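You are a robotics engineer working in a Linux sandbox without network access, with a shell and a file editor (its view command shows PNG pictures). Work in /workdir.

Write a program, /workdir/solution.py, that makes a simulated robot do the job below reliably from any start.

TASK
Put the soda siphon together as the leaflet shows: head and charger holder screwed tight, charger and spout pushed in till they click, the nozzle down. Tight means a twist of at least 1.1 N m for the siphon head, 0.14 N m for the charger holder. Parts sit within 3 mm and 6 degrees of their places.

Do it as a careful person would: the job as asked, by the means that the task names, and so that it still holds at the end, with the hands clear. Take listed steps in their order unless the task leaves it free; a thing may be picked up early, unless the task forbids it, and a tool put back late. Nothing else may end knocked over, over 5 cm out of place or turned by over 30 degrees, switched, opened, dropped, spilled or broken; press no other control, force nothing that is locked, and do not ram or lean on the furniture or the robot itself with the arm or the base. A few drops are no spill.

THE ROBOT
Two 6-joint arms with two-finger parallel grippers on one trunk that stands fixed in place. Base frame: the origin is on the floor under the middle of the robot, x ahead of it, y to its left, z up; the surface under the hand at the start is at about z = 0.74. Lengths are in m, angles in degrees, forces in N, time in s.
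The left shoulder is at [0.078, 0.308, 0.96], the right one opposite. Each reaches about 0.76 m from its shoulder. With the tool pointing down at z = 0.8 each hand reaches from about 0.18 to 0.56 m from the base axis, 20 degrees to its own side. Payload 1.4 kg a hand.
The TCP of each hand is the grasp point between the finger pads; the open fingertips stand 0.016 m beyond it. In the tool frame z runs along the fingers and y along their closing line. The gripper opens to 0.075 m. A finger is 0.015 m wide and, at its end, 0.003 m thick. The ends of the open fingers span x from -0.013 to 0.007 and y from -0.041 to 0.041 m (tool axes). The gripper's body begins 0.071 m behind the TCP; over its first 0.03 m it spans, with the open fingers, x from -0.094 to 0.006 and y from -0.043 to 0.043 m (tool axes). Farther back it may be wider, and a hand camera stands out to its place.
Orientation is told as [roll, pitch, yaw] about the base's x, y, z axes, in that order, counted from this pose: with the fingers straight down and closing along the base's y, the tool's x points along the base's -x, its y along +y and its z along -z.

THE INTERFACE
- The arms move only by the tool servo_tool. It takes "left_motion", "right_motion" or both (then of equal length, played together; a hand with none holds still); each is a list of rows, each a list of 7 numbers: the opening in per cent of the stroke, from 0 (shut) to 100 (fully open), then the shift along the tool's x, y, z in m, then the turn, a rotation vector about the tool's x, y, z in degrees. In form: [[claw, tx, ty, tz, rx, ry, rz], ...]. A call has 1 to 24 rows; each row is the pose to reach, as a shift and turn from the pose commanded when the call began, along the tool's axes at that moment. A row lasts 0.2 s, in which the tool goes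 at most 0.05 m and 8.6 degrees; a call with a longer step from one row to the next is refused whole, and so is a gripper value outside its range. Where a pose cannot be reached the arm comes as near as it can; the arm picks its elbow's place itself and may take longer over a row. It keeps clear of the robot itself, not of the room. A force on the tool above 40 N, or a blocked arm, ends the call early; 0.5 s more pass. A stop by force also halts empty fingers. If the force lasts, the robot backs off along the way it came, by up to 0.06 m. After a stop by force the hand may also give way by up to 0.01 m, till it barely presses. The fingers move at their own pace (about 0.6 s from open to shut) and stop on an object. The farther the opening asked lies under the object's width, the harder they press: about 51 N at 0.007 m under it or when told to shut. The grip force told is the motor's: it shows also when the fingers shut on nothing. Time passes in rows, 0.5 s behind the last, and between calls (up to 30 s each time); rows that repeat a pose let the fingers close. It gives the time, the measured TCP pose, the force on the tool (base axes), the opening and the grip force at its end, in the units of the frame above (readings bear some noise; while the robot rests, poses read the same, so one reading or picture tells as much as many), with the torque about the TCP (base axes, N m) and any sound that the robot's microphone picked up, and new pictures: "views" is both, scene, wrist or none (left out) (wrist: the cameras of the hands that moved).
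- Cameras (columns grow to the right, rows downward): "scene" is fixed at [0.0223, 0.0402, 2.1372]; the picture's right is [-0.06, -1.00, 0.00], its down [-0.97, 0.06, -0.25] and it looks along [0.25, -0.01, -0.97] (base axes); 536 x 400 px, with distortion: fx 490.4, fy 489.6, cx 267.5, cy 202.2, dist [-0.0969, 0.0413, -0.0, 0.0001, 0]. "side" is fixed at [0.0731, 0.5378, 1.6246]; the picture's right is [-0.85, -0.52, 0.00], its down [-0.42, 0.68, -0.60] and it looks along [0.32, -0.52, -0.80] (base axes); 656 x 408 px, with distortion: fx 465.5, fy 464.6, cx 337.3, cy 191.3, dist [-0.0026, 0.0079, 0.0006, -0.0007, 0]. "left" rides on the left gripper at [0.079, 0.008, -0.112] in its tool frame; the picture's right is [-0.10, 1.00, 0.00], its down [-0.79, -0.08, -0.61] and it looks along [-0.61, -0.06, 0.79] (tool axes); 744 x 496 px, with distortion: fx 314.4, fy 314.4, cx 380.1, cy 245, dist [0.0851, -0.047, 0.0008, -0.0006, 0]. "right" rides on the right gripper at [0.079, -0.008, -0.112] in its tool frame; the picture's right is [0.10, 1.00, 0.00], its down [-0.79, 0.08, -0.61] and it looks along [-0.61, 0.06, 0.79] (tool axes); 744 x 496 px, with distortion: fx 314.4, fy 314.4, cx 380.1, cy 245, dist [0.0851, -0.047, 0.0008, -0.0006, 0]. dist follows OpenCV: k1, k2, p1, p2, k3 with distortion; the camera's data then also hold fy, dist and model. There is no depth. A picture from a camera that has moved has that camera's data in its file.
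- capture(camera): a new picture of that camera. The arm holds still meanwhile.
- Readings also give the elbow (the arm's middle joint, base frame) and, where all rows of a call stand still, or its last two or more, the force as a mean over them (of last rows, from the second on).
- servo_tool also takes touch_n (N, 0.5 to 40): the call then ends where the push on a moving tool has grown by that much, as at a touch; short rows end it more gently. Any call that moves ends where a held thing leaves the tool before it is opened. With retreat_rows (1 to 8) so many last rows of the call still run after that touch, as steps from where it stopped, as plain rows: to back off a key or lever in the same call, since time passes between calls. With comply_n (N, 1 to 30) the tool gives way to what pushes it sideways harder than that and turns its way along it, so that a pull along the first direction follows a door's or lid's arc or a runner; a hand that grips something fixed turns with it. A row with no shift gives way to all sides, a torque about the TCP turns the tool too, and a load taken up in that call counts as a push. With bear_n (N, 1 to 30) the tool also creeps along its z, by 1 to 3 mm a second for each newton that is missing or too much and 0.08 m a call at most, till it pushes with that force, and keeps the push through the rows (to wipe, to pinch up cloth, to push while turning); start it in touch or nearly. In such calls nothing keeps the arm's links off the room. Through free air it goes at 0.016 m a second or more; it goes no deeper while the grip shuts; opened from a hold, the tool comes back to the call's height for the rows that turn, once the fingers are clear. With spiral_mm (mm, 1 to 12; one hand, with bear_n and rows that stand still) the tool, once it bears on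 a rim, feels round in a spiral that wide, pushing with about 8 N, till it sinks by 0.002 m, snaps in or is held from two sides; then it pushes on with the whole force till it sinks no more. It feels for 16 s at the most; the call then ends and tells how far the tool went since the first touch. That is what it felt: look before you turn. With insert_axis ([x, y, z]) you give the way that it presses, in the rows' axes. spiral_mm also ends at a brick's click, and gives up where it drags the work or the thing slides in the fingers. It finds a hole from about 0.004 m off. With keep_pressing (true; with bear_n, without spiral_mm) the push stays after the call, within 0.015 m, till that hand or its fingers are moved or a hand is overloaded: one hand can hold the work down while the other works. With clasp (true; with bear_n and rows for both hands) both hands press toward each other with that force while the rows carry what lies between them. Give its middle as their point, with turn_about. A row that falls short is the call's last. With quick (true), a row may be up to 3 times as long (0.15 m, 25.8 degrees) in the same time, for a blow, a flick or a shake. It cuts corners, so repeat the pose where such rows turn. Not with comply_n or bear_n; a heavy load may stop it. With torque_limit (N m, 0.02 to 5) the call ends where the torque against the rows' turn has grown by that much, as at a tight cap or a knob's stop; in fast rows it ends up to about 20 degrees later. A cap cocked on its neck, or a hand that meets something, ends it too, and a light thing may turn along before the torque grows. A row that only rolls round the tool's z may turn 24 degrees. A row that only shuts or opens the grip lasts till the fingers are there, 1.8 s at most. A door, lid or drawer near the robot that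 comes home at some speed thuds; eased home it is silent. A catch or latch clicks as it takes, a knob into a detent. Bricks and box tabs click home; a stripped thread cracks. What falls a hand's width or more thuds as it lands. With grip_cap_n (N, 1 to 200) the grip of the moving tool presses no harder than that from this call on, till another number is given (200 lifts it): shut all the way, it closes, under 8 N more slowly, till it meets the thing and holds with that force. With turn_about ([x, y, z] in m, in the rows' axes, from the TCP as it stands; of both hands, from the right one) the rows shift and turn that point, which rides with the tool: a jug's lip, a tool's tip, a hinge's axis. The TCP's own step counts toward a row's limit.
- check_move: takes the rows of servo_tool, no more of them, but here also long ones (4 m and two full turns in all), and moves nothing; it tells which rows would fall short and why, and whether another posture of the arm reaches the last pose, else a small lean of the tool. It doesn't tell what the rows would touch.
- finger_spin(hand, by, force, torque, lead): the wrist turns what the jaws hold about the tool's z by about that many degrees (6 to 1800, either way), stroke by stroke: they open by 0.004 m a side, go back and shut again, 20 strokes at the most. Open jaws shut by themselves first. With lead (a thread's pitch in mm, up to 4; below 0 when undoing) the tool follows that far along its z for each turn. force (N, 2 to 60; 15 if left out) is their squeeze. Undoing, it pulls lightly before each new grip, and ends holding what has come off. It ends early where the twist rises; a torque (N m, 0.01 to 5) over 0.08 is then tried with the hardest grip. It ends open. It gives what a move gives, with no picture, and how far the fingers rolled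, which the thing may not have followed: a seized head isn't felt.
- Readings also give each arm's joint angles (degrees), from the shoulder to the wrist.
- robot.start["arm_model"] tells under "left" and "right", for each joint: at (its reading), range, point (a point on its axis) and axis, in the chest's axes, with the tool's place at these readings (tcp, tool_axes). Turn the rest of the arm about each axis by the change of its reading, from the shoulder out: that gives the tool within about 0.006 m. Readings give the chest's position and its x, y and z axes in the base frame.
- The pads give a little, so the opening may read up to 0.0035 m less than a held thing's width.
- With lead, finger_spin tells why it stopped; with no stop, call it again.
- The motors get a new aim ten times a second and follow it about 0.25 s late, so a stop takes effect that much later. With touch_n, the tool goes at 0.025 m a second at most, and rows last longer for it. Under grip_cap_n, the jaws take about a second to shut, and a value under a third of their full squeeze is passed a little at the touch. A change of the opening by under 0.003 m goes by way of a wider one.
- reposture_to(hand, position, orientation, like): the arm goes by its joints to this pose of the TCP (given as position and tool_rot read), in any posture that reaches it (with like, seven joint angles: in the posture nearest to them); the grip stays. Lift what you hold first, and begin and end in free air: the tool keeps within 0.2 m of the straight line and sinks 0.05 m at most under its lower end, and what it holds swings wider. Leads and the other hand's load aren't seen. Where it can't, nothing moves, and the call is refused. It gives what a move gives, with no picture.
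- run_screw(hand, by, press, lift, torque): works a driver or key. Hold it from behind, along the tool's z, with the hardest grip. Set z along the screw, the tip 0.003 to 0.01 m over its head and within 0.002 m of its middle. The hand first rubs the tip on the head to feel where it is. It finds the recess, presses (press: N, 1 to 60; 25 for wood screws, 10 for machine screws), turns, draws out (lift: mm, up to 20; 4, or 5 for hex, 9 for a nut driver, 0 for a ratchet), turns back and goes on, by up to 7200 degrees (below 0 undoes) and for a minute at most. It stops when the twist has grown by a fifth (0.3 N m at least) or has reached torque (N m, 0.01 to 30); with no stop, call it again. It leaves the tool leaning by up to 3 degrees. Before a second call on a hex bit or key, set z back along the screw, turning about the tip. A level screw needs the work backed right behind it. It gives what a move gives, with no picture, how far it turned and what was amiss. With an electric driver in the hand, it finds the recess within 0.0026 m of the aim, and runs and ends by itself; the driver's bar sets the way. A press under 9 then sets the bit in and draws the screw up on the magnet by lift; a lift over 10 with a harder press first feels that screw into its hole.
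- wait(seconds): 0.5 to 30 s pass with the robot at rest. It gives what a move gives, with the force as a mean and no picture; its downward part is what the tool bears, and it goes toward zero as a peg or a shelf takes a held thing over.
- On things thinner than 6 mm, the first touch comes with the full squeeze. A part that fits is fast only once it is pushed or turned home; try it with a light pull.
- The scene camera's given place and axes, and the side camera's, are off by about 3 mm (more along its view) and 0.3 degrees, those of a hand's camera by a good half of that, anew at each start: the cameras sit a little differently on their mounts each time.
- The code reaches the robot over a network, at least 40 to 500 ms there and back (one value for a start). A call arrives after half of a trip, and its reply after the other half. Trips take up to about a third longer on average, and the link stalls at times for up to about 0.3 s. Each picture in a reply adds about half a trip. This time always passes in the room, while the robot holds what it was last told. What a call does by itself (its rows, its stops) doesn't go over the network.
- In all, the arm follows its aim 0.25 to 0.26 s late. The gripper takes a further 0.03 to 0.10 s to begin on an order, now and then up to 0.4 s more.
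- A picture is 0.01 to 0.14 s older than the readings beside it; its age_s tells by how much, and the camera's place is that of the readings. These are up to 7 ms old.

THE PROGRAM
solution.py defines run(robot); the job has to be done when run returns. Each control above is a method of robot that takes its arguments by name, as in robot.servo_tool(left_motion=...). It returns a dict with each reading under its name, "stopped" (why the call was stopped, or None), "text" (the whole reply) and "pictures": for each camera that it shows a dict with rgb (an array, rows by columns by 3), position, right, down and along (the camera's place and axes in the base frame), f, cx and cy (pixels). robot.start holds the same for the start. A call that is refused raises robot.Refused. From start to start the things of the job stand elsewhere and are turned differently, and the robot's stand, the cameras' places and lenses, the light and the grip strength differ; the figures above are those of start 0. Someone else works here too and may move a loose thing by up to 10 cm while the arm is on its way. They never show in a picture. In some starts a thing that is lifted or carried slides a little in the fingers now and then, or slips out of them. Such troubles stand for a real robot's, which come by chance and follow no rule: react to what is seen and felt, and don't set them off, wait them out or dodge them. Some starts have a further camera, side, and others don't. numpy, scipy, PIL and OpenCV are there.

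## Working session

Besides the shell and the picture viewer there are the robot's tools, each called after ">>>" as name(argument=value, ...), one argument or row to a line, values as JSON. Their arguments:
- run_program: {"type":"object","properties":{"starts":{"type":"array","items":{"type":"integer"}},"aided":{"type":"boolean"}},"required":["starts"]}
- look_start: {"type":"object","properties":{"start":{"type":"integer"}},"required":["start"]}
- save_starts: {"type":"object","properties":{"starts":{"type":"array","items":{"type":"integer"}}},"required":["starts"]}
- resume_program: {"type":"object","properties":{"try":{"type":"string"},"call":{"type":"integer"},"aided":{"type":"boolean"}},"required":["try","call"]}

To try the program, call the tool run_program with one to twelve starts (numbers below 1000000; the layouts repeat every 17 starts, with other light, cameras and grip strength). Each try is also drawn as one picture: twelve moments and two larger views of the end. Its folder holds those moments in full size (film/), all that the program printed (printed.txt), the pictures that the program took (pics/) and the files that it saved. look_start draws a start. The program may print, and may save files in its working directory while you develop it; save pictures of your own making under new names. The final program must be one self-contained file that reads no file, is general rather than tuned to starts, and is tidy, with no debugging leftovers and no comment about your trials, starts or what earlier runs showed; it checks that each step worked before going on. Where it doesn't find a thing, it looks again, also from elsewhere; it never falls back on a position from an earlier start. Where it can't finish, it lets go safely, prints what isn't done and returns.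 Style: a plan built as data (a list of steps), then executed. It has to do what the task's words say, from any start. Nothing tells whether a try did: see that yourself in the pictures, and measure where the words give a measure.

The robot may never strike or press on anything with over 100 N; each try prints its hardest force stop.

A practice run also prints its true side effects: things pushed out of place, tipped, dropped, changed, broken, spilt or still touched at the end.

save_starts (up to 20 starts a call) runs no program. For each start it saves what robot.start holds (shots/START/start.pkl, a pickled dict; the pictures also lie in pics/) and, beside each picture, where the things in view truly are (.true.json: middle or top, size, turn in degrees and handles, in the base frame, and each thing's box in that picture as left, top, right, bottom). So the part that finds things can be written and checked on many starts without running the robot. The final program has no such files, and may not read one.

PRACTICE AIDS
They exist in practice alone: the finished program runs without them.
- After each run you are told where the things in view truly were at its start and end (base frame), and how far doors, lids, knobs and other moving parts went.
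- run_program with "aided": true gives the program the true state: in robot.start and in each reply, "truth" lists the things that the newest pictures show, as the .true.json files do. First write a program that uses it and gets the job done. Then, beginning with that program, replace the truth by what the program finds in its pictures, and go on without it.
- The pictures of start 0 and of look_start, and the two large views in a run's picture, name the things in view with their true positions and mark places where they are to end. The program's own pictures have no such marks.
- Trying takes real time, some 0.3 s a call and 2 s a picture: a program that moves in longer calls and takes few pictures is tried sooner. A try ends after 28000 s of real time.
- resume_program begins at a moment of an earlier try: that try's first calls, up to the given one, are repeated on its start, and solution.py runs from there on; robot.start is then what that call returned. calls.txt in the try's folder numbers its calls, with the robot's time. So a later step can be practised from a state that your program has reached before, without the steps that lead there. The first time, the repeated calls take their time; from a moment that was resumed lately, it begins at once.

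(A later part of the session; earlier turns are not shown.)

```bash
cd /workdir && cat src/j_job.py
```

```text
# ---------------------------------------------------------------- looking round

SURVEY = [(0.25, 0.32, 0, 0), (0.38, 0.33, 12, 0), (0.38, 0.17, 15, 30), (0.26, 0.13, 0, 10)]
RESTLESS = spread((0.25, 0.25, 0.02), (0.02, 0.02, 0.1))
PUSHED = spread((2.5, 2.5, 0.1), (0.1, 0.1, 2))
SLIPPED = spread(0.6, (1, 2.2, 1))


def park(rig, side):
    """A hand goes out of the way, unless it holds the siphon."""
    goal = rig.belief.posture(side, PARKED[side])[0]
    if (side not in rig.grips or rig.belief.load(side)) and effort(rig.belief.q[side], goal) > 8:
        rig.travel(side, goal)


def survey(rig):
    """Both hands photograph the table in turn."""
    belief, shots = rig.belief, []
    for side in sorted(SIDES, key=lambda s: -abs(belief.pose(s)[1, 3])):
        park(rig, side)
    for side in SIDES:
        for x, y, tilt, yaw in SURVEY:
            tool = pose((x, y * OUTWARD[side], 0.99), tool_turns([tilt], [-yaw * OUTWARD[side]])[0])
            rig.travel(side, belief.posture(side, tool)[0])
            shots.append(Shot(rig.eyes, side, rig.picture(side)))
        park(rig, side)
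    read_survey(rig.eyes, shots)
    middle = pose(origin(belief.pose("leaflet")) - 0.18 * X)
    rig.missing = {name: (middle, {}) for name in MARKS if name not in belief.local}


def look(rig, side, *sought):
    """Takes a picture and brings the belief up to date. Tells of each thing whether it is seen, or None if unsure."""
    belief = rig.belief
    view = rig.eyes.view(side, rig.picture(side))
    for thing in belief.things():
        if belief.parent[thing] is None and thing != "leaflet":
            belief.loosen(thing, RESTLESS)
    rig.eyes.track_fingers(view)
    return rig.eyes.track_all(view, sought)


def shows(rig, name, sides):
    """Whether a closer look shows a thing where it is believed to be."""
    belief = rig.belief
    for side in sides:
        q = viewpoint(rig, side, apply(belief.pose(name), SHAPES[name].centre)[None], subject=belief.stack(name))
        if q is not None:
            rig.travel(side, q)
            if look(rig, side, name)[name]:
                return True
    return False


def confirmed(rig, name, sides):
    """Keeps a thing that was just found only if a closer look shows it."""
    if not shows(rig, name, sides):
        rig.belief.forget(name)
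    return name in rig.belief.local


def on_its_seat(rig, name, last):
    """Whether a lost part that was last over its seat now sits there."""
    belief, part = rig.belief, PARTS.get(name)
    if part is None or part.base not in belief.local or belief.root(part.base) != "foot":
        return False
    off = inverse(belief.pose(part.base) @ part.seat) @ last
    if norm(cross(origin(off), np.array(part.way))) > 0.03:
        return False
    belief.put(name, part.seat @ spins(yaw_of(off)), spread((1, 1, 3), (2, 2, 8)), part.base)
    return confirmed(rig, name, [side for side in (WORKER, HELPER) if side not in rig.grips])


def search(rig, name, last):
    """Looks for a thing on the table from one place after another, first where it last was."""
    belief, shots = rig.belief, []
    hold(rig, None)
    for side in SIDES:
        rise(rig, side)
        rig.claw[side] = rig.claw[side] if side in rig.grips else 100.0
    middle = origin(belief.pose("leaflet")) - 0.18 * X
    places = [middle + (x, y, 0) for x in (-0.1, 0.08) for y in np.arange(-0.3, 0.31, 0.12)]
    for place in [np.r_[last[:2], TABLE]] + sorted(places, key=lambda p: norm(p - last)):
        points = place + np.array(box((-0.04, 0.04), (-0.04, 0.04), (0.02,)))
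        side = max(SIDES, key=lambda s: place[1] * OUTWARD[s] - 0.3 * (s in rig.grips))
        park(rig, OTHER[side])
        q = viewpoint(rig, side, points, distances=(0.33, 0.4), tilts=(8, 22, 35))
        if q is not None:
            rig.travel(side, q)
            shots.append(Shot(rig.eyes, side, rig.picture(side)))
            rig.eyes.track_all(shots[-1].recall(rig.eyes))
            if len(shots) > 1 and find_in_shots(rig.eyes, shots[:-4:-1], name):
                if confirmed(rig, name, (side, OTHER[side])):
                    return True
                shots = []
    return False


def find_all(rig):
    """Finds what is lost, and what has not shown where it should."""
    belief = rig.belief
    for name in [name for name in belief.things() if belief.parent[name] is None]:
        if all(rig.eyes.misses[other] > 1 for other in belief.stack(name)[:2]):
            rig.lose(name)
    for name in (name for name in MARKS if name in rig.missing):
        last, borne = rig.missing[name]
        if not (on_its_seat(rig, name, last) or search(rig, name, apply(last, SHAPES[name].centre))):
            raise Trouble(f"the {name} is nowhere to be seen")
        del rig.missing[name]
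        for other, (local, parent) in borne.items():
            belief.local[name] = belief.local[name] @ spins(yaw_of(last) - yaw_of(belief.pose(name)))
            belief.put(other, local, spread(0.7, (1, 1, 8)), parent)


def rise(rig, side):
    """A low hand goes straight up, as far as there is room."""
    hand, room = rig.belief.pose(side), Room(rig.belief, rig.widths, side)
    goals = rig.belief.eased(side, shifted(hand, np.arange(0.03, 0.97 - hand[2, 3], 0.03)[:, None] * Z))
    if len(goals):
        free = np.isfinite(np.cumsum(rate(room, goals[:, None])))
        if free.any():
            rig.go(side, goals[free][-1])


# ---------------------------------------------------------------- taking and putting

def over_table(tool, width):
    """The tool's pose, raised where the fingertips would touch the table."""
    tips = np.array(box((-6, 5.5), (-width / 2 / MM - 2.3, width / 2 / MM + 2.3), (16,))) * MM
    return shifted(tool, max(TABLE + 0.5 * MM - apply(tool, tips)[:, 2].min(), 0) * Z)


def grasp(rig, side, name, grip, taken):
    """Brings the open hand to a part, watching it, and shuts the fingers on it."""
    belief, planned = rig.belief, rig.belief.pose(name)
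    unspun = lambda T: T @ spins(yaw_of(inverse(T) @ planned) * PARTS[name].round)
    tool = lambda back: withdrawn(over_table(unspun(belief.pose(name)) @ taken, grip.opening()), back)
    rig.claw[side] = grip.opening() / STROKE * 100
    rig.travel(side, belief.posture(side, belief.eased(side, tool(STAND_OFF)))[0])
    belief.loosen(belief.root(name), PUSHED)
    for back, pace in ((0.012, 0.35), (0, 0.2)):
        expected, seen = origin(tool(0)), look(rig, side, name)
        unsure = not any(seen[other] for other in belief.stack(name))
        if seen[name] is False or (unsure and back and belief.leeway < 3 * MM):
            back_off(rig, side)
            if belief.parent[name] is None:
                rig.lose(name)
            raise Trouble(f"the {name} is not where it was")
        if norm(origin(tool(0)) - expected) > 0.02:
            raise Trouble(f"the {name} has moved")
        rig.go(side, belief.eased(side, tool(back)) if back else tool(0), pace)
    rig.trim(side, tool(0), 1.2, tries=3)
    if norm(rig.miss(side, tool(0))[0]) > 6:
        back_off(rig, side)
        raise Trouble(f"the hand does not get to the {name}")
    rig.grip(side, 0)
    if not -5 < rig.widths[side] / MM - grip.width < 3.5:
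        let_go(rig, side, grip.opening())
        if belief.parent[name] is None:
            rig.lose(name)
        raise Trouble(f"the fingers did not close on the {name}")
    rig.grips[side] = grip


def back_off(rig, side):
    hand = rig.belief.pose(side)
    for goal in (rig.belief.eased(side, withdrawn(hand, 0.04)), shifted(hand, 0.04 * Z)):
        if rig.belief.posture(side, goal)[1] > 0:
            return rig.go(side, goal, 0.3)


def let_go(rig, side, width):
    rig.grips.pop(side, None)
    rig.grip(side, width)
    back_off(rig, side)


def hold(rig, grip):
    """The helping hand steadies the siphon with this grip; with None it lets go."""
    belief = rig.belief
    if rig.grips.get(HELPER) is grip or belief.load(HELPER):
        return
    if HELPER in rig.grips:
        let_go(rig, HELPER, rig.grips[HELPER].opening())
    if grip:
        park(rig, WORKER)
        cost, taken = choose_hold(rig, grip)
        if not np.isfinite(cost):
            raise Trouble("the helping hand cannot get at the siphon")
        grasp(rig, HELPER, "bottle", grip, taken)
        rig.steady = belief.q[HELPER]
    belief.loosen("foot", PUSHED)
    belief.loosen("bottle", spread((0.5, 0.5, 0.1), 0.7))
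    look(rig, HELPER)


def take(rig, name, choice):
    """Lifts a part, or draws it off its base."""
    belief, part, side, grip = rig.belief, PARTS[name], choice.side, choice.grip
    if not np.isfinite(choice.cost):
        raise Trouble(f"no hand can take the {name} to its place")
    park(rig, OTHER[side])
    belief.local[name] = belief.local[name] @ choice.spin
    grasp(rig, side, name, grip, choice.grasp)
    out = -rotate(axes(belief.pose(name)), part.way) * (part.entry * MM + HOVER) if belief.parent[name] else LIFT * Z
    middle = apply(choice.grasp, grip.middle())
    belief.attach(name, side)
    belief.loosen(name, spread((0.7, 3, 0.5), (2, 1, 2)), middle)
    belief.tie(name, side, middle, (0, 0, 0), [1], 0.3)
    rig.go(side, shifted(belief.pose(side), out), pace=0.3)
    check_hold(rig, side)


def may_have_slid(rig, side, cov=SLIPPED):
    belief, name = rig.belief, rig.belief.load(side)
    belief.loosen(name, cov, apply(inverse(belief.local[name]), rig.grips[side].middle()))


def check_hold(rig, side):
    """Sees how the part lies in the fingers now."""
    may_have_slid(rig, side)
    look(rig, side, rig.belief.load(side))


def rate_held(rig, side, goals, entry):
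    name = rig.belief.load(side)
    return rate_placings(rig, side, name, rig.grips[side], inverse(rig.belief.local[name])[None], goals, entry)[0]


def hover(rig, side, frame, seats, entry):
    """Carries a held part to just before the best of its seats; returns the tool's pose by the way left to go."""
    belief, name = rig.belief, rig.belief.load(side)
    cost = rate_held(rig, side, belief.pose(frame) @ seats, entry)
    if not np.isfinite(cost.min()):
        raise Trouble(f"the {name} cannot be put down as it is held")
    chosen = seats[cost.argmin()]
    out = -np.array(PARTS[name].way) if entry else axes(chosen).T @ Z
    tool = lambda left: belief.pose(frame) @ chosen @ pose(out * left * MM) @ inverse(belief.local[name])
    hovers = np.array([tool(entry + HOVER / MM + more) for more in (20, 10, 0)])
    cost = rate(Room(belief, rig.widths, side), hovers[:, None]) + (0, 2, 4)
    rig.travel(side, belief.posture(side, hovers[cost.argmin() if np.isfinite(cost.min()) else -1])[0])
    if frame:
        belief.loosen(belief.root(frame), PUSHED)
    check_hold(rig, side)
    return tool


def set_down(rig, side, goals):
    """Lowers a held part till it stands, and lets it go."""
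    belief, name = rig.belief, rig.belief.load(side)
    tool = hover(rig, side, None, goals, 0)
    rig.trim(side, tool(22), 1.5, origin(belief.local[name]), tries=2)
    rig.go(side, tool(4), pace=0.3)
    rig.go(side, tool(-1), pace=0.15, free=False)
    belief.attach(name, None)
    let_go(rig, side, (rig.grips[side].width + 12) * MM)
    belief.loosen(name, spread(2, 3))
    if goals[0][2, 2] > 0.99:
        belief.tie(name, None, (0, 0, 0), origin(goals[0]), [2], 0.1, (Z, Z), 0.1)
    if look(rig, side, name)[name] is False:
        rig.lose(name)
        raise Trouble(f"the {name} did not stay where it was put")


def move(rig, name, goals):
    """Puts a part elsewhere on the table."""
    choice = choose(rig, name, goals)
    take(rig, name, choice)
    set_down(rig, choice.side, goals)


# ---------------------------------------------------------------- fitting

def doubt_across(belief, name):
    """The covariance of a part's leading end against its base, across its way and in the room's axes."""
    part = PARTS[name]
    way = rotate(axes(part.seat), part.way)
    across = axes(belief.pose(part.base)) @ (np.eye(3) - np.outer(way, way))
    return across @ belief.doubt(name, part.base) @ across.T


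def widest_doubt(belief, name):
    return np.sqrt(np.linalg.eigvalsh(doubt_across(belief, name))[-1])


def watch(rig, side, name, later):
    """A free hand goes where its camera shows best how a part meets its base."""
    belief = rig.belief
    if side in rig.grips:
        return
    points = np.array([origin(belief.pose(name)), apply(belief.pose(name), SHAPES[name].centre)])
    doubt = doubt_across(belief, name)
    q = viewpoint(rig, side, points, doubt * (3 * MM) ** 2 / np.trace(doubt), belief.stack(PARTS[name].base), later)
    if q is not None:
        rig.claw[side] = 100.0
        rig.travel(side, q)
        look(rig, side, name)


def astray(rig, side, name):
    """Both hands look at a held part and its base; True if the siphon should show but does not.
    Unless the other hand sees the part, it may have slid in the fingers."""
    mark = "bottle" if "bottle" in rig.belief.stack("foot") else "foot"
    across = look(rig, OTHER[side], name, mark)
    unsure = [] if across[name] else [name]
    if unsure:
        may_have_slid(rig, side)
    seen = (across[mark], look(rig, side, mark, *unsure)[mark])
    return False in seen and True not in seen


def line_up(rig, side, name, tool):
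    """Moves and looks until it is sure where the part's leading end is before its seat."""
    belief, part, other = rig.belief, PARTS[name], OTHER[side]
    later = belief.posture(side, np.array([tool(part.entry), tool(part.entry / 2), tool(0)]))[0]
    sure = (0.35 + part.play / 3.5) * MM
    watch(rig, other, name, later)
    for slack in (1, 1.3, 1.7, 2.5, 3):
        rig.go(side, tool(part.entry + 5), pace=0.2)
        if astray(rig, side, name):
            raise Trouble(f"the {part.base} is not where it was")
        if widest_doubt(belief, name) > slack * sure:
            watch(rig, other, name, later)
        elif norm(rig.miss(side, tool(part.entry + 5), origin(belief.local[name]))[0]) < 4 * slack:
            return
    raise Trouble(f"the {name} does not line up with its place")


def push(rig, side, name, goal, slack=6):
    """Leads a held part along its way to within some mm of a goal. On a rim it feels round for the way in."""
    belief = rig.belief
    way, share = rotate(axes(belief.pose(name)), PARTS[name].way), np.r_[1:25, 0] / 24
    spiral = rotate(turn(way, 1080 * share), unit(cross(way, X - Y + Z))) * share[:, None]
    spirals = [belief.posture(side, shifted(goal, spiral * mm * MM))[0] for mm in (4, 7)]
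    for path in (rig.line(side, goal, 0.004), *spirals):
        rig.follow(side, path, free=False)
        if rig.miss(side, goal, origin(belief.local[name]))[0] @ way > -slack or "snap" in rig.heard:
            return
    if not PARTS[name].snaps:
        raise Trouble(f"the {name} does not go in")
    rig.go(side, goal, 0.2, free=False)


def enter(rig, side, name, tool):
    """Leads the part home past its rims, seeing on the way that it does go in."""
    belief, part = rig.belief, PARTS[name]
    way = rotate(axes(belief.pose(name)), part.way)
    for rim in (part.entry, *part.rims):
        left = max(rim - 8, part.over)
        rig.trim(side, tool(rim + 4), max(part.play / 4, 0.55), origin(belief.local[name]), way)
        push(rig, side, name, tool(left))
        if "snap" not in rig.heard and rim == part.entry:
            may_have_slid(rig, side, SLIPPED / 2)
            if astray(rig, side, name) or widest_doubt(belief, name) > max(part.play, 2.5) * MM:
                raise Trouble(f"the {name} is not seen going in")
            off = apply(inverse(belief.pose(part.base) @ part.seat), origin(belief.pose(name))) / MM
            if -off @ part.way > left + 6 + part.snaps or norm(cross(off, np.array(part.way))) > part.play + 2.5:
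                raise Trouble(f"the {name} misses its place")
    if not part.snaps and left > part.over:
        push(rig, side, name, tool(part.over), 6 + np.clip(1.5 * part.over, 0, 6))


def press_home(rig, side, name):
    """Pushes harder and harder until the part clicks, while the other hand pushes back."""
    belief, other = rig.belief, OTHER[side]
    way, at = rotate(axes(belief.pose(name)), PARTS[name].way), origin(belief.pose(name))
    slack = {hand: rig.drives[hand].command for hand in SIDES}
    for force in np.arange(3, 19, 3)[:, None] * way:
        clicked = "snap" in rig.heard
        back = rig.strain(other, -force, at) + rig.strain(other, force * Z, origin(belief.pose("bottle")))
        if not rig.ramp({side: slack[side] + rig.strain(side, force, at), other: slack[other] + back}) or clicked:
            break
    rig.ramp({side: belief.q[side] + rig.drives[side].trail[:, 0], other: slack[other]})
    if "snap" not in rig.heard:
        raise Trouble(f"the {name} does not click")


def settle(belief, name, rows=(0, 1, 2), sunk=0.0):
    """The part is known to sit on its base, so many mm down its thread."""
    part, way = PARTS[name], np.array(PARTS[name].way) * MM
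    mouth = -part.entry * way
    belief.tie(name, part.base, mouth, apply(part.seat, mouth + sunk * way), list(rows), 0.7, (Z, Z), 1.0)


def insert(rig, side, name):
    """Puts a held part on its base, and sees that it sits there."""
    belief, part = rig.belief, PARTS[name]
    tool = hover(rig, side, part.base, part.seats(), part.entry)
    try:
        line_up(rig, side, name, tool)
        rig.heard = ""
        enter(rig, side, name, tool)
        if part.snaps:
            press_home(rig, side, name)
    except Trouble:
        if belief.load(side):
            rig.go(side, tool(part.entry + HOVER / MM), pace=0.2)
            belief.loosen("foot", PUSHED)
            if astray(rig, side, name):
                rig.lose("foot")
        raise
    belief.attach(name, part.base)
    let_go(rig, side, (rig.grips[side].width + 12) * MM)
    belief.local[name] = belief.local[name] @ pose(np.array(part.way) * max(part.over, 0) * 0.7 * MM)
    belief.loosen(name, spread((1.5, 1.5, 2 + part.over / 3), 2), -np.array(part.way) * part.entry * MM)
    if not part.snaps:
        if not any([look(rig, hand, name)[name] for hand in (side, OTHER[side])]):
            rig.lose(name)
        if not seated(belief, name):
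            raise Trouble(f"the {name} does not sit in its place")
    settle(belief, name)
    rig.wound[name] = 0


# ---------------------------------------------------------------- screwing

def wind(rig, name, thread, degrees):
    """Turns a gripped part clockwise along its thread by so many degrees, or until it is tight and the twist
    rises no more. Returns how far it went before it began to bind, and the greatest twist."""
    belief, drive, sense = rig.belief, rig.drives[WORKER], np.sign(degrees)
    hand, axis = belief.pose(WORKER), pose(origin(belief.pose(name)))

    def postures(angles):
        screw = pose(-np.outer(2 + sense * thread.pitch * angles / 360, Z) * MM, turn(Z, -sense * angles))
        return belief.posture(WORKER, axis @ screw @ inverse(axis) @ hand)[0]

    aim, went, careful, borne, twists = 0.0, 0.0, 0, 0.0, [0.0]
    while aim < abs(degrees) and max(twists) < (thread.enough if twists[-1] < max(twists) else thread.aim):
        last, aim = aim, min(aim + (thread.step if careful else 50), abs(degrees))
        if careful:
            more, borne = max(twists[-1], 0) - borne, max(twists[-1], 0)
            step = np.diff(postures(np.array([last, aim])), axis=0)[0] + rig.strain(WORKER, torque=-sense * more * Z)
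            done = rig.ramp({WORKER: drive.command + step})
        else:
            done, borne = rig.follow(WORKER, postures(np.linspace(last, aim, 6)[1:]), 0.6, free=False,
                                     torque_limit=thread.snug + 0.04), 0.0
        if "out of reach" in rig.reply["text"]:
            degrees = 0
        turned = (40 - sense * np.degrees(angle_about(Z, hand[:3, 1], belief.pose(WORKER)[:3, 1]))) % 360 - 40
        twists.append(sense * (rig.reply[WORKER + "_ft_torque"][2] - sense * drive.trail[5, 1] * STIFFNESS[5]))
        careful = 3 if not done or twists[-1] > thread.snug else max(careful - 1, 0)
        aim = aim if done else max(turned, last + 1)
        went = turned if max(twists[:-1]) < 0.5 else went
    return sense * went, max(twists)


def stroke(rig, name, thread, wanted):
    """Takes hold of a part on its thread, turns it and lets go; returns the greatest twist."""
    belief = rig.belief
    hold(rig, thread.hold)
    taken, degrees = choose_stroke(rig, name, thread.grip, wanted)
    grasp(rig, WORKER, name, thread.grip, taken)
    turned, twist = wind(rig, name, thread, degrees)
    rig.wound[name] += turned
    rig.relax(WORKER)
    sunk = min(thread.pitch * turned / 360, max(off_seat(belief, name)[0] + thread.travel, 0))
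    belief.local[name] = belief.local[name] @ seat(0, 0, -sunk, -turned)
    belief.loosen(name, spread((0.3, 0.3, 0.7), (0.5, 0.5, 4 + 6 * twist)))
    belief.loosen("foot", PUSHED)
    belief.loosen("bottle", spread((0.5, 0.5, 0.1), (twist, twist, 0)))
    settle(belief, name, (0, 1))
    let_go(rig, WORKER, thread.grip.opening())
    look(rig, WORKER, name)
    return twist


# ---------------------------------------------------------------- the steps

def place_foot(rig):
    """Clears a spot that both hands reach well, and stands the foot on it."""
    belief = rig.belief
    rig.spot, in_the_way = choose_spot(belief)
    for name in in_the_way:
        move(rig, name, free_place(rig, name))
    if norm(rig.spot - origin(belief.pose("foot"))) > 0.008:
        move(rig, "foot", pose(rig.spot) @ SPINS)
    if norm(rig.spot - origin(belief.pose("foot"))) > 0.012:
        raise Trouble("the foot is not on its spot")


def fit(rig, name):
    """Brings a part to its seat, by way of another place on the table if no one grasp will do."""
    belief, part = rig.belief, PARTS[name]
    sides = (WORKER,) if part.hold else SIDES
    seats = lambda: belief.pose(part.base) @ part.seats()
    best = lambda: choose(rig, name, seats(), part.entry, sides)
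    if belief.stack("foot") == ["foot"] and norm(rig.spot - origin(belief.pose("foot"))) > 0.025:
        tidy_up(rig)
        place_foot(rig)
    if belief.parent[name] in SIDES and not np.isfinite(rate_held(rig, belief.parent[name], seats(), part.entry).min()):
        set_down(rig, belief.parent[name], free_place(rig, name, sides))
    if belief.parent[name] not in SIDES:
        if seated(belief, name) and not part.snaps:
            return
        hold(rig, part.hold)
        if (choice := best()).cost > 25 and part.hold:
            hold(rig, None)
            choice = best()
        for _ in range(3):
            if choice.cost > 25 + 5 * belief.leeway / MM:
                move(rig, name, free_place(rig, name, sides))
                choice = best()
        take(rig, name, choice)
    hold(rig, part.hold)
    insert(rig, belief.parent[name], name)


def screw(rig, name):
    """Turns a part, stroke by stroke, until it is tight. If it binds before it can be down, it is turned back."""
    thread = THREADS[name]
    if rig.belief.parent[name] != PARTS[name].base:
        fit(rig, name)
    for _ in range(30):
        twist = stroke(rig, name, thread, 360)
        if twist >= thread.enough:
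            break
        if twist > 0.6:
            hold(rig, None)
    else:
        raise Trouble(f"the {name} does not get tight")
    if rig.wound[name] / 360 * thread.pitch < 0.75 * thread.travel:
        for _ in range(8):
            if rig.wound[name] > -30:
                stroke(rig, name, thread, -60 - rig.wound[name])
        raise Trouble(f"the {name} binds before it is down")
    rig.belief.loosen(name, spread((0, 0, 2), 0))
    settle(rig.belief, name, sunk=thread.travel)


def swivel(rig):
    """Turns the whole siphon until its lever points to the helping hand, which then can hold it by the collar."""
    belief = rig.belief
    hold(rig, None)
    park(rig, HELPER)
    along = (belief.pose("bottle") @ choose_hold(rig, COLLAR, without=["head"])[1])[:3, 2]
    yaw = np.clip(np.degrees(np.arctan2(along[0], -along[1])), -55, -25)
    for _ in range(4):
        by = (yaw_of(belief.pose("head")) - yaw + 180) % 360 - 180
        if abs(by) < 7:
            return
        stroke(rig, "head", dataclasses.replace(THREADS["head"], pitch=0, hold=None), by)
    raise Trouble("the siphon does not turn")


def stand_clear(rig):
    hold(rig, None)
    for side in SIDES:
        park(rig, side)


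def inspect(rig, *names):
    """With the hands off the siphon, sees that its outer parts are still in their places."""
    stand_clear(rig)
    for name in names:
        if rig.belief.parent[name] != PARTS[name].base or not shows(rig, name, (WORKER, HELPER)):
            raise Trouble(f"the {name} is not seen in its place")


def tidy_up(rig, keep=()):
    """After a mishap: what is lost is looked for, and the hands give up what the step does not need."""
    belief = rig.belief
    if WORKER in rig.grips and not belief.load(WORKER):
        rig.relax(WORKER)
        let_go(rig, WORKER, rig.grips[WORKER].opening())
    find_all(rig)
    for side in SIDES:
        if belief.load(side) and belief.load(side) not in keep:
            set_down(rig, side, free_place(rig, belief.load(side)))
```

View /workdir/runs/039_start100/film.png

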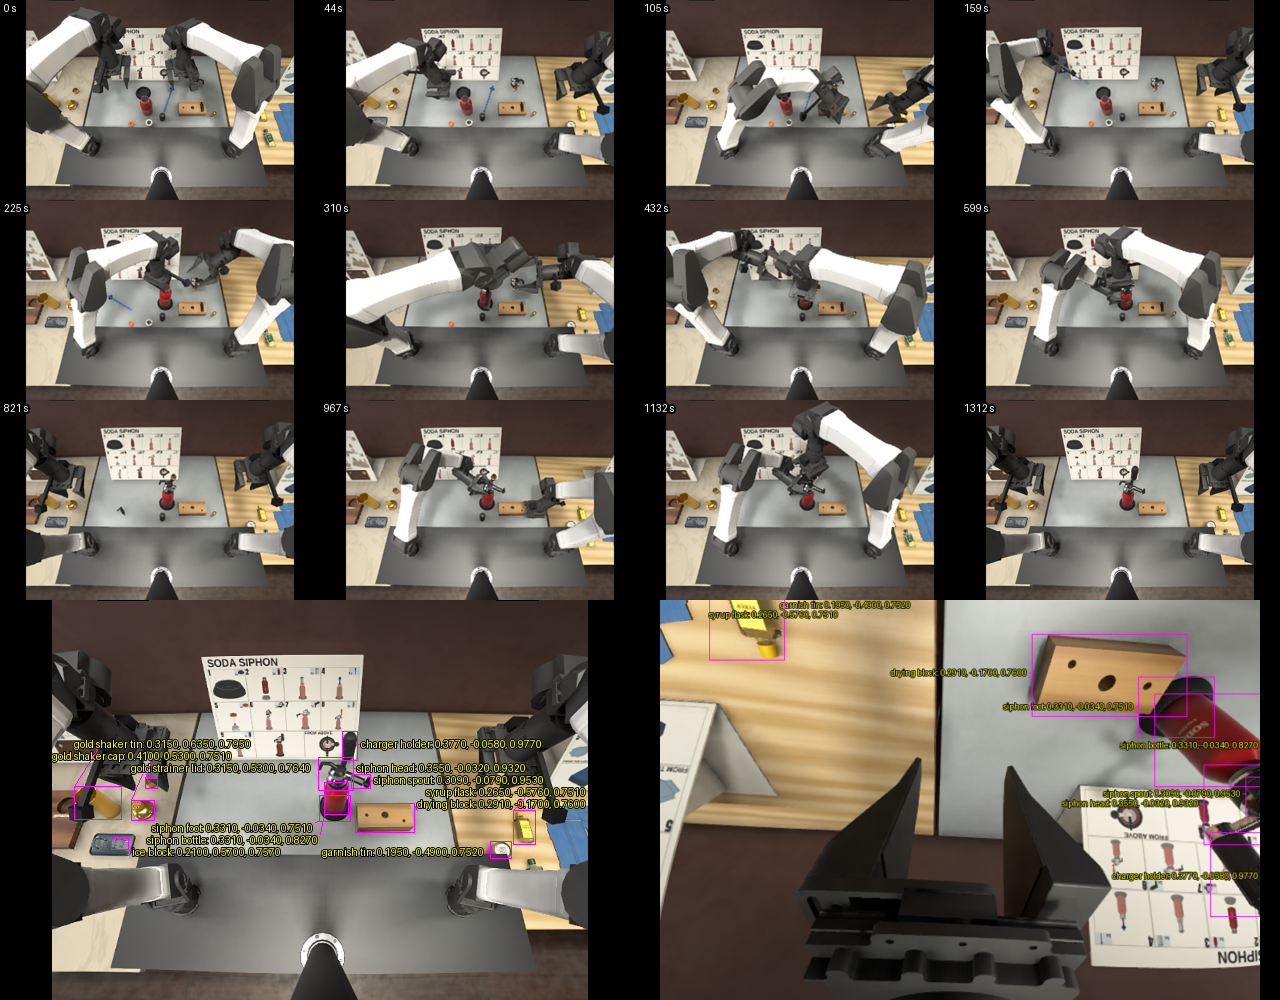

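```bash
cd /workdir && cat src/b_shapes.py src/f_find.py src/k_main.py
```

```text
SURFACES = ("none", "hand", "black", "black top", "red", "chrome", "white", "white top", "blue",
            "orange", "gold", "gold top", "wood", "hole", "paper")


def rod(a, b, radius, surface):
    length = norm(np.subtract(b, a))
    return Lathe([(0, 0, ""), (radius, 0, surface), (radius, length, surface), (0, length, surface)],
                 a, np.subtract(b, a))


SHAPES = {
    "foot": Shape(Lathe([(0, 0, ""), (44.9, 0, "black"), (44.9, 4.8, "black"), (35.5, 21.8, "black"),
                         (32.5, 21.8, "black top"), (32.5, 5, "black"), (0, 5, "black top")])),
    "bottle": Shape(Lathe([(0, 0, ""), (26.5, 0, "red"), (29.8, 4, "red"), (29.8, 117, "red"), (28.4, 121.4, "red"),
                           (17.6, 142.7, "red"), (17.6, 165, "chrome"), (14.3, 165, "red"), (14.3, 140, "chrome"),
                           (0, 140, "chrome")])),
    "sleeve": Shape(Lathe([(9.2, 0, ""), (12, 0, "white"), (13.6, 4, "white"), (13.6, 50, "white"), (17.6, 50, "white"),
                           (17.6, 56, "white"), (10.7, 56, "white top"), (9.2, 54, "white top"), (9.2, 0, "white")])),
    "tube": Shape(Lathe([(0, 0, ""), (4, 0, "blue"), (4, 138.5, "blue"), (9, 144.3, "blue"), (9, 150, "blue"),
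                         (14.8, 150, "blue"), (14.8, 155, "blue"), (5.3, 155, "blue"), (5.3, 169, "blue"),
                         (4, 171, "blue"), (2.8, 171, "blue"), (0, 171, "hole")])),
    "gasket": Shape(Lathe([(6.2, 0, ""), (16, 0, "orange"), (16, 6.5, "orange"), (6.2, 6.5, "orange"),
                           (6.2, 0, "orange")])),
    "head": Shape(Lathe([(0, 0, ""), (24, 0, "chrome"), (24, 3, "chrome"), (24.8, 3, "black"), (24.8, 19.8, "black"),
                         (24, 19.8, "black"), (24.5, 22.7, "chrome"), (18, 32, "chrome"),
                         (18, 51, "chrome"), (12, 57.2, "chrome"), (0, 57.2, "chrome")]),
                  Lathe([(0, 10, ""), (9.3, 10, "chrome"), (9.3, 32.3, "chrome"), (5, 32.3, "chrome"), (5, 20, "hole"),
                         (0, 20, "hole")], (0, 0, 45), -Y),
                  Lathe([(0, 27, ""), (13.1, 27, "chrome"), (13.1, 42.2, "chrome"), (10.1, 42.2, "chrome"),
                         (10.1, 53, "gold"), (8.8, 54.4, "gold top"), (6, 54.4, "gold top"), (6, 44, "gold"),
                         (0, 44, "gold")], (52, 0, 0)),
                  rod((0, 3, 58), (0, 23, 63.8), 4.1, "black"), rod((0, 23, 63.8), (0, 41, 49), 4.1, "black"),
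                  rod((0, 40.4, 51), (0, 47, 21), 4.1, "black"),
                  blanks=[Hull(box((12, 40), (-5, 5), (31, 41)), "chrome")]),
    "spout": Shape(Lathe([(0, -28, ""), (8.1, -28, "black"), (8.1, 0, "black"), (4.6, 0, "black"), (4.6, 10.2, "black"),
                          (3.7, 12, "black"), (0, 12, "black")], axis=X),
                   Lathe([(0, -26.5, ""), (2.7, -25.5, "black"), (4, -5, "black"), (7.3, -5, "black"),
                          (7.3, 5, "black"), (5.1, 7, "black"), (0, 7, "black")], (-35.7, 0, 0))),
    "charger": Shape(Lathe([(0, 0, ""), (4, 0, "gold"), (4, 8.7, "gold"), (8.9, 21, "gold"), (8.9, 57, "gold"),
                            (6.9, 62.5, "gold"), (0, 65.5, "gold")])),
    "holder": Shape(Lathe([(0, 0, ""), (14.2, 0, "black"), (14.2, 34.5, "black"), (15.1, 37, "black"),
                           (15.1, 61.5, "black"), (10.9, 72, "black"), (0, 73, "black")])),
    "block": Shape(Hull(box((-75, 75), (-35, 35), (0, 40)), "wood")),
    "leaflet": Shape(blanks=[Hull(box((0, 170), (-212, 212), (0,)) + box((165,), (-212, 212), (255,)), "paper")]),
}

FINGER = ([(5.5, 0, 16), (-6, 0, 16), (5.5, 2.3, 16), (-6, 2.3, 16), (-11, 0, 8), (5, 0, -8), (5, 8.3, -8),
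           (-22, 0, -8), (-22, 4, -8)],
          [(5, 0, -8), (5, 8.3, -8), (-22, 0, -8), (-22, 4, -8), (5, 24.5, -50), (5, 3, -50), (-58, 0, -50),
           (-58, 10, -50)],
          box((5, -94), (2, 25.5), (-50, -68)))


def hand_shape(side, width):
    """The gripper in its tool frame at this opening."""
    half, flip = width / 2 / MM, 1 if side == "right" else -1
    fingers = [[Hull([(x, sign * (half + y), z) for x, y, z in corners], "hand") for corners in FINGER]
               for sign in (-1, 1)]
    slide = Hull(box((4, -40), (-flip * (half + 25), flip * (36 - half)), (-59, -70)), "hand")
    body = Hull(box((2, -94), (-45, 43), (-69, -101)), "hand")
    wrist = Lathe([(0, -170, ""), (31, -170, "hand"), (31, -90, "hand"), (0, -90, "hand")], (-44, 0, 0))
    return Shape(*fingers[0][:2], *fingers[1][:2], blanks=(fingers[0][2], fingers[1][2], slide, body, wrist))



# ---------------------------------------------------------------- finding the things

BENCH = ((0.13, 0.64), (-0.58, 0.48))
IN_BLOCK = pose(R=turn(Z, [0, 180])) @ pose(np.array([50.2, 18, 47]) * MM, turn(Z, 90))
# name: its colour, the middle of that colour in the thing (mm), half its width (mm), turns to try (degrees)
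MARKS = {
    "bottle": ("red", (0, 0, 70), 30, [0]),
    "gasket": ("orange", (0, 0, 4), 14, [0]),
    "foot": ("black", (0, 0, 10), 40, [0]),
    "block": ("wood", (0, 0, 28), 45, range(0, 180, 20)),
    "tube": ("blue", (0, 0, 148), 11, range(0, 360, 15)),
    "sleeve": ("white top", (0, 0, 56), 17, [0]),
    "holder": ("black", (0, 0, 40), 16, [0]),
    "charger": ("gold", (0, 0, 38), 10, [0]),
    "head": ("gold", (52, 0, 50), 9, range(0, 360, 20)),
    "spout": ("black", (-18, 0, 0), 10, range(0, 360, 20)),
}
FALLEN_MARKS = {"sleeve": ("white top", (0, 0, 28), 17, [0]), "head": ("black", (0, 0, 11), 16, [0])}
ENOUGH = {"bottle": 0.4, "gasket": 0.4, "foot": 0.35, "block": 0.35, "tube": 0.3, "sleeve": 0.35, "holder": 0.4,
          "charger": 0.35, "head": 0.3, "spout": 0.3, "left": 0.3, "right": 0.3}
MOVED = {"table": spread((12, 12, 0.1), (0.1, 0.1, 12)), "base": spread((2, 2, 5), (5, 5, 15)),
         "hand": spread((5, 1, 5), (4, 10, 4))}
TUMBLED = spread((6, 6, 3), 7)
CHANCE = np.random.default_rng(0)


@dataclasses.dataclass(frozen=True)
class Rest:
    """A way to rest on the table or the block: the thing's height in mm, its turn from upright in degrees,
    by how many mm and degrees these may be off, and the cost of putting it down so."""
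    height: float = 0.0
    lean: tuple = (0, 0, 0)
    mm: float = 0.1
    degrees: float = 0.1
    fallen: bool = False
    cost: float = 0.0

    def pose(self):
        return pose(self.height * MM * Z, rot_exp(np.radians(self.lean)))


def fallen(height, *lean):
    return Rest(height, lean, 0.7, 1, True, 3)


RESTS = {name: [Rest()] for name in MARKS} | {
    "bottle": [Rest(), fallen(29.8, 0, 90, 0)],
    "sleeve": [Rest(), fallen(13.2, 0, 85, 0), fallen(56, 0, 180, 0)],
    "tube": [Rest(4, (0, 86, 0), 0.7, 0.5), Rest(8, (0, 21, 0), 5, 6)],
    "head": [Rest(), fallen(23, 72, 25, 0), fallen(28, -27, -99, 0)]
    + [Rest(height, lean, 1, 2, True) for height, *lean in (
        (60.2, 151, 65, 0), (28, 27, -99, 0), (47.4, -86, 53, 0), (18.6, -41, 32, 0), (64.2, -117, 71, 0),
        (13, 9, 33, 0), (13, -9, 33, 0), (16.6, 32, 32, 0), (47.5, 34, -129, 0))],
    "holder": [Rest(), fallen(15.1, 0, 90, 0)],
    "charger": [Rest(cost=8), fallen(8.9, 0, 90, 0)],
    "gasket": [Rest(), Rest(16, (0, 90, 0), 1, 2, True)],
    "spout": [fallen(8.1, 78, 0, 0), fallen(8.1, -78, 0, 0)]
    + [Rest(7, (roll, 0, 0), 0.8, 2, True, 6) for roll in (120, -120)]
    + [Rest(height, (roll, 0, 0), 1, 3, True) for height, roll in ((7, 180), (47, 0), (48, 78), (48, -78), (47, 180))],
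}


def patches_of(view, camera, scene, colour, height, size, count):
    """Places at this height over the table where the picture shows an unexplained patch of a colour."""
    cell = 3 * MM
    grid = np.stack(np.meshgrid(*(np.arange(*span, cell) for span in BENCH), [height]), -1)[:, :, 0]
    seen = apply(inverse(camera), grid)
    uv = view.lens.pixels(seen)
    level = sample(view.colour(colour), uv) * view.lens.inside(uv)
    lit = level > 0.1
    depth, surface, _ = cast(scene, unit(seen[lit]))
    level[lit] *= (depth > norm(seen[lit]) - 15 * MM) & (np.array(PALETTE)[surface] != colour)
    scale = size * MM / cell
    level = cv2.morphologyEx(level, cv2.MORPH_CLOSE, np.ones((2 * int(min(scale, 5)) + 1,) * 2))
    blob = cv2.GaussianBlur(level, (0, 0), 0.6 * scale) - 0.9 * cv2.GaussianBlur(level, (0, 0), 1.8 * scale)
    peaks = (blob >= cv2.dilate(blob, np.ones((2 * int(scale) + 1,) * 2))) & (blob > 0.1)
    return grid[peaks][np.argsort(-blob[peaks])[:count]]


class Eyes:
    """Keeps the belief in step with the hand cameras' pictures."""

    def __init__(self, belief, widths, grey):
        self.belief, self.widths, self.grey = belief, widths, grey
        self.mishaps, self.misses = False, collections.Counter()

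    def view(self, side, picture):
        return View(side, picture, self.grey[side])

    def learn_grey(self, side, shots):
        """The table's colour in this camera: the middle of the brighter half of the table's middle."""
        grid = np.stack(np.meshgrid(np.linspace(0.2, 0.46, 40), np.linspace(-0.3, 0.2, 60), [TABLE]), -1).reshape(-1, 3)
        colours = []
        for camera, picture in shots:
            lens = Lens(picture)
            uv = lens.pixels(apply(inverse(camera), grid))
            u, v = uv[lens.inside(uv) & (uv[:, 1] < 200)].astype(int).T
            colours.append(picture["rgb"][v, u])
        colours = np.vstack(colours).astype(float) + 1
        shade = colours / colours.mean(1, keepdims=True)
        self.grey[side] = np.median(shade, 0) * np.percentile(colours.mean(1), 60)

    def match(self, view, name, belief=None):
        belief = belief or self.belief
        scene = scenery(belief, self.widths, view.camera)
        shape, _ = scene.pop(name)
        prior, J = belief.relative(name, view.camera)
        glare = 1.0 if name == "tube" and belief.parent[name] in SIDES else 0.0
        match = Match(view, shape, prior, J @ belief.P @ J.T, list(scene.values()), glare)
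        match.name, match.J, match.belief = name, J, belief
        return match

    def end_on(self, match):
        """The hand that holds the long tube sees little of how it swings between the fingers."""
        return match.name == "tube" and self.belief.parent["tube"] == match.view.side

    def accept(self, match):
        self.belief.update(match.J, *match.evidence(8 * self.end_on(match)))

    def refit(self, view, name, local, cov):
        """A fit from afar, begun with the thing in this pose on its parent."""
        trial = self.belief.copy()
        trial.local[name] = local
        trial.loosen(name, cov, origin(inverse(local)) if trial.parent[name] in SIDES else SHAPES[name].centre)
        match = self.match(view, name, trial)
        if match.find() and match.draw():
            match.scan(6)
            match.polish()
        return match

    def refits(self, view, name, widely):
        """Fits for a thing that may have moved on the table, in the fingers or on its base. A fallen one may lean
        on another in any way: it is turned about at random, always from the best fit so far."""
        local, parent, middle = self.belief.local[name], self.belief.parent[name], pose(SHAPES[name].centre)
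        turns = (0, -20, 20, -40, 40) if name == "head" and widely and parent not in SIDES else (0,)
        cov = MOVED["hand" if parent in SIDES else "base" if parent else "table"]
        fits = [self.refit(view, name, local @ pose(R=turn(Z, by)), cov) for by in turns]
        if widely and parent is None and local[2, 2] < 0.9 and max(fit.support for fit in fits) < ENOUGH[name] + 0.04:
            for degrees in np.linspace(24, 6, 45):
                start = local @ middle @ pose(R=rot_exp(np.radians(degrees) * CHANCE.normal(size=3))) @ inverse(middle)
                fits.append(self.refit(view, name, start, TUMBLED))
                if fits[-1].support == max(fit.support for fit in fits):
                    local = self.belief.pose(view.camera) @ fits[-1].pose()
        return fits

    def track(self, view, name, widely=False):
        """Refines a known thing. True if it is seen, False if it should show but does not, else None.
        It may also be sought widely."""
        belief, parent = self.belief, self.belief.parent[name]
        match, enough = self.match(view, name), ENOUGH[name] * (0.85 if parent is None else 0.6)
        if not match.find() or match.outline.share < 0.25:
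            return None
        plain = match.outline.share > 0.6 and match.blur() < 20
        match.polish()
        support = match.support * (norm(match.z) < 5.5 and match.outline.share > 0.2)
        loose = parent == view.side or (plain and parent is None and name in SHAPES)
        if support < (0.6 - 0.3 * self.end_on(match) if widely else enough * loose):
            wide = max(self.refits(view, name, widely), key=lambda fit: fit.support)
            if wide.support > max(enough + 0.08, support + 0.1) and wide.outline.share > 0.3 and norm(wide.z) < 4.5:
                belief.P, belief.local, match, support = wide.belief.P, wide.belief.local, wide, wide.support
        if support > enough:
            self.accept(match)
            return True
        return False if plain and support < 0.55 * enough else None

    def guesses(self, view, name, belief):
        """For each likely place of a thing: how many pixels it may be off, and the ways that it may rest there."""
        if name == "spout" and "block" in belief.local:
            for hole in IN_BLOCK:
                yield 6, [(hole, spread((1.5, 1.5, 1), (3, 2, 6)), "block")]
        camera, scene = belief.pose(view.camera), list(scenery(belief, self.widths, view.camera).values())
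        for rest in (rest for rest in RESTS[name] if self.mishaps or not rest.fallen):
            colour, mark, size, turns = (FALLEN_MARKS if rest.fallen and name in FALLEN_MARKS else MARKS)[name]
            yaws = range(0, 360, 15) if rest.fallen and rest.lean[1] < 180 else turns
            poses = pose(TABLE * Z, turn(Z, yaws)) @ rest.pose()
            marks = apply(poses, np.array(mark) * MM)
            cov = spread((60, 60, rest.mm), (rest.degrees, rest.degrees, np.ptp(yaws) / len(yaws)))
            slack = (0.5 + rest.fallen) * size + 3
            for place in patches_of(view, camera, scene, colour, marks[0, 2], size, 3):
                yield (int(4 + slack * MM * view.lens.f[0] / norm(place - origin(camera))),
                       [(T, cov, None) for T in shifted(poses, place - marks)])

    def candidates(self, view, name):
        """Fits at the likely places of a thing, best first. Its colour tells which way round a fallen thing lies."""
        belief, found = self.belief.copy(), []
        belief.forget(name)
        for reach, ways in list(self.guesses(view, name, belief)):
            trials = []
            for way in ways:
                belief.put(name, *way)
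                match = self.match(view, name, belief)
                match.start = way
                if match.draw() and match.outline.share > 0.45:
                    match.scan(reach, bends=len(ways) == 1)
                    trials.append(match)
            trials = sorted(trials, key=lambda m: -m.support)[:3]
            for match, (pixels, bends) in itertools.product(trials, [(5, True), (reach, False)][:1 + self.mishaps]):
                if match.draw():
                    match.scan(pixels, bends)
                match.polish()
            found += [m for m in trials if m.support > 0 and m.outline.share > 0.45]
        for match in found:
            match.bonus = 2 * match.overlap(MARKS[name][0]) if self.mishaps and name not in FALLEN_MARKS else 0
        return sorted(found, key=lambda m: -m.merit() - m.bonus)

    def adopt(self, match):
        self.belief.put(match.name, *match.start)
        self.accept(match)
        if self.belief.parent[match.name] == "block":
            self.belief.attach(match.name, None)

    def track_all(self, view, sought=()):
        """Refines the known things, the surest to be told first; returns what was told of each."""
        seen = {name: self.track(view, name, name in sought) for name in MARKS if name in self.belief.local}
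        for name, verdict in seen.items():
            self.misses[name] = 0 if verdict else self.misses[name] + (verdict is False)
        return seen

    def track_fingers(self, view):
        """The fingers show where the camera sits on its hand."""
        return self.track(view, view.side)


class Shot:
    """A picture with the postures that it was taken in."""

    def __init__(self, eyes, side, picture):
        self.side, self.picture = side, picture
        self.q, self.heading = dict(eyes.belief.q), dict(eyes.belief.heading)

    def recall(self, eyes):
        for side in SIDES:
            eyes.belief.moved(side, self.q[side])
        eyes.belief.heading = dict(self.heading)
        return self.picture and eyes.view(self.side, self.picture)


def find_leaflet(eyes, shots):
    """Tries all places of the leaning sheet for a border that is white inside and not outside."""
    share, zero = np.linspace(0.02, 0.98, 30), np.zeros(30)
    border = [(np.c_[zero + out, (share - 0.5) * 420], 1) for out in (5, 295)]
    border += [(np.c_[share * 300, zero + y], 1) for y in (-205, 205)]
    border += [(np.c_[zero + out, (share - 0.5) * 420], -1) for out in (-8, 308)]
    border += [(np.c_[share * 300, zero + y], -1) for y in (-218, 218)]
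    up, across = np.vstack([b[0] for b in border]).T
    points, signs = np.c_[up * 0.543, across, up * 0.84] * MM, np.repeat([b[1] for b in border], 30)
    grid = np.meshgrid(np.arange(0.46, 0.66, 0.007), np.arange(-0.22, 0.22, 0.008), [-3, 0, 3])
    x, y, yaw = (a.ravel() for a in grid)
    poses, score = pose(np.c_[x, y, 0 * x + TABLE], turn(Z, yaw)), 0
    for shot in shots:
        view = shot.recall(eyes)
        uv = view.lens.pixels(apply(inverse(eyes.belief.pose(view.camera)) @ poses, points))
        white = cv2.GaussianBlur(view.colour("paper"), (0, 0), 1.5)
        score = score + (sample(white, uv) * view.lens.inside(uv)) @ signs
    eyes.belief.put("leaflet", poses[score.argmax()], spread(0, 0))


def inside_table(belief, points):
    """How far points are from the table's edges; the leaflet stands at the middle of its back."""
    x, y = np.moveaxis(points - origin(belief.pose("leaflet")), -1, 0)[:2]
    return np.minimum(np.minimum(x + 0.355, -x), 0.38 - np.abs(y))


def possible(belief, match):
    """Whether a fit puts a thing on the table and not into another. Parts may stand in the block's holes."""
    T, shape = belief.pose(match.view.camera) @ match.pose(), SHAPES[match.name]
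    gaps = [SHAPES[other].gap(belief.pose(other), apply(T, shape.filling[:, :3]), shape.filling[:, 3], 0.02).min()
            for other in belief.things() if "block" not in (other, match.name)]
    return inside_table(belief, apply(T, shape.centre) - 0.05 * X) > -0.06 and min(gaps, default=0) > -0.012


def find_in_shots(eyes, shots, name):
    """Adopts the place of a thing that most of the pictures agree on."""
    best, now = None, Shot(eyes, None, None)
    for shot in shots:
        matches = eyes.candidates(shot.recall(eyes), name)
        for match in [m for m in matches if m.merit() > ENOUGH[name] and possible(eyes.belief, m)][:1]:
            trial = Eyes(eyes.belief.copy(), eyes.widths, eyes.grey)
            trial.adopt(match)
            votes = [trial.track(other.recall(trial), name) for other in shots if other is not shot]
            merit = match.merit() - ENOUGH[name] + 0.1 * votes.count(True) - 0.15 * votes.count(False)
            if merit > 0 and (not best or merit + match.bonus > best[0]):
                best = merit + match.bonus, trial.belief, merit > 0.4 and match.merit() > 0.7
        if best and best[2]:
            break
    if best:
        vars(eyes.belief).update(vars(best[1]))
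    now.recall(eyes)
    return bool(best)


def read_survey(eyes, shots):
    """Finds the things, and the arms' errors with them, from pictures of the whole table."""
    belief, now = eyes.belief, Shot(eyes, None, None)
    for side in SIDES:
        eyes.learn_grey(side, [(belief.arm_at(side, s.q[side])[0] @ MOUNTS[side], s.picture)
                               for s in shots if s.side == side])
    for shot in shots:
        view = shot.recall(eyes)
        eyes.track_fingers(view)
        eyes.track_all(view)
        for name in ("bottle", "gasket", "foot", "block"):
            if name not in belief.local:
                for match in eyes.candidates(view, name)[:1]:
                    if match.support > ENOUGH[name] + 0.15 and match.outline.share > 0.7:
                        eyes.adopt(match)
    belief.P = belief.first_doubt.copy()
    for name in belief.things():
        belief.loosen(name, spread((8, 8, 0.1), (0.1, 0.1, 3)))
    for side in SIDES:
        for name in (side + " offset", side + " base"):
            belief.P[belief.slot[name], belief.slot[name]] *= 0.25
    for shot in shots:
        view = shot.recall(eyes)
        eyes.track_fingers(view)
        eyes.track_all(view)
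    find_leaflet(eyes, shots)
    for name in ("bottle", "gasket", "foot", "block", "spout", "tube", "head", "charger", "holder", "sleeve"):
        if name not in belief.local:
            find_in_shots(eyes, shots, name)
    now.recall(eyes)
    eyes.mishaps = True
    eyes.misses.clear()


PLAN = [
    ("look over the table", survey),
    ("stand the foot in the middle", place_foot),
    ("set the bottle in the foot", fit, "bottle"),
    ("put the sleeve in the neck", fit, "sleeve"),
    ("put the riser tube in", fit, "tube"),
    ("lay the gasket on the tube", fit, "gasket"),
    ("set the head on the bottle", fit, "head"),
    ("screw the head tight", screw, "head"),
    ("turn the siphon toward the hands", swivel),
    ("push the spout in", fit, "spout"),
    ("push the charger in", fit, "charger"),
    ("set the holder over the charger", fit, "holder"),
    ("screw the holder tight", screw, "holder"),
    ("see that all is in its place", inspect, "bottle", "spout", "holder"),
    ("take the hands away", stand_clear),
]
TRIES = 10


def attempt(rig, action, arguments):
    """Tries a step until it works, halfway afresh with empty hands; False if it does not."""
    for count in range(TRIES):
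        rig.belief.leeway = min(count, 5) * MM
        try:
            if count == TRIES // 2:
                tidy_up(rig)
                stand_clear(rig)
            tidy_up(rig, arguments)
            action(rig, *arguments)
            return True
        except Exception as trouble:
            print(f"Trouble: {trouble}.")
    return False


def run(robot):
    rig = Rig(robot)
    for number, (_, action, *arguments) in enumerate(PLAN):
        if not attempt(rig, action, arguments):
            rig.missing.clear()
            attempt(rig, stand_clear, ())
            print("Not done:", "; ".join(step[0] for step in PLAN[number:]))
            return
    print("The siphon is put together.")
```

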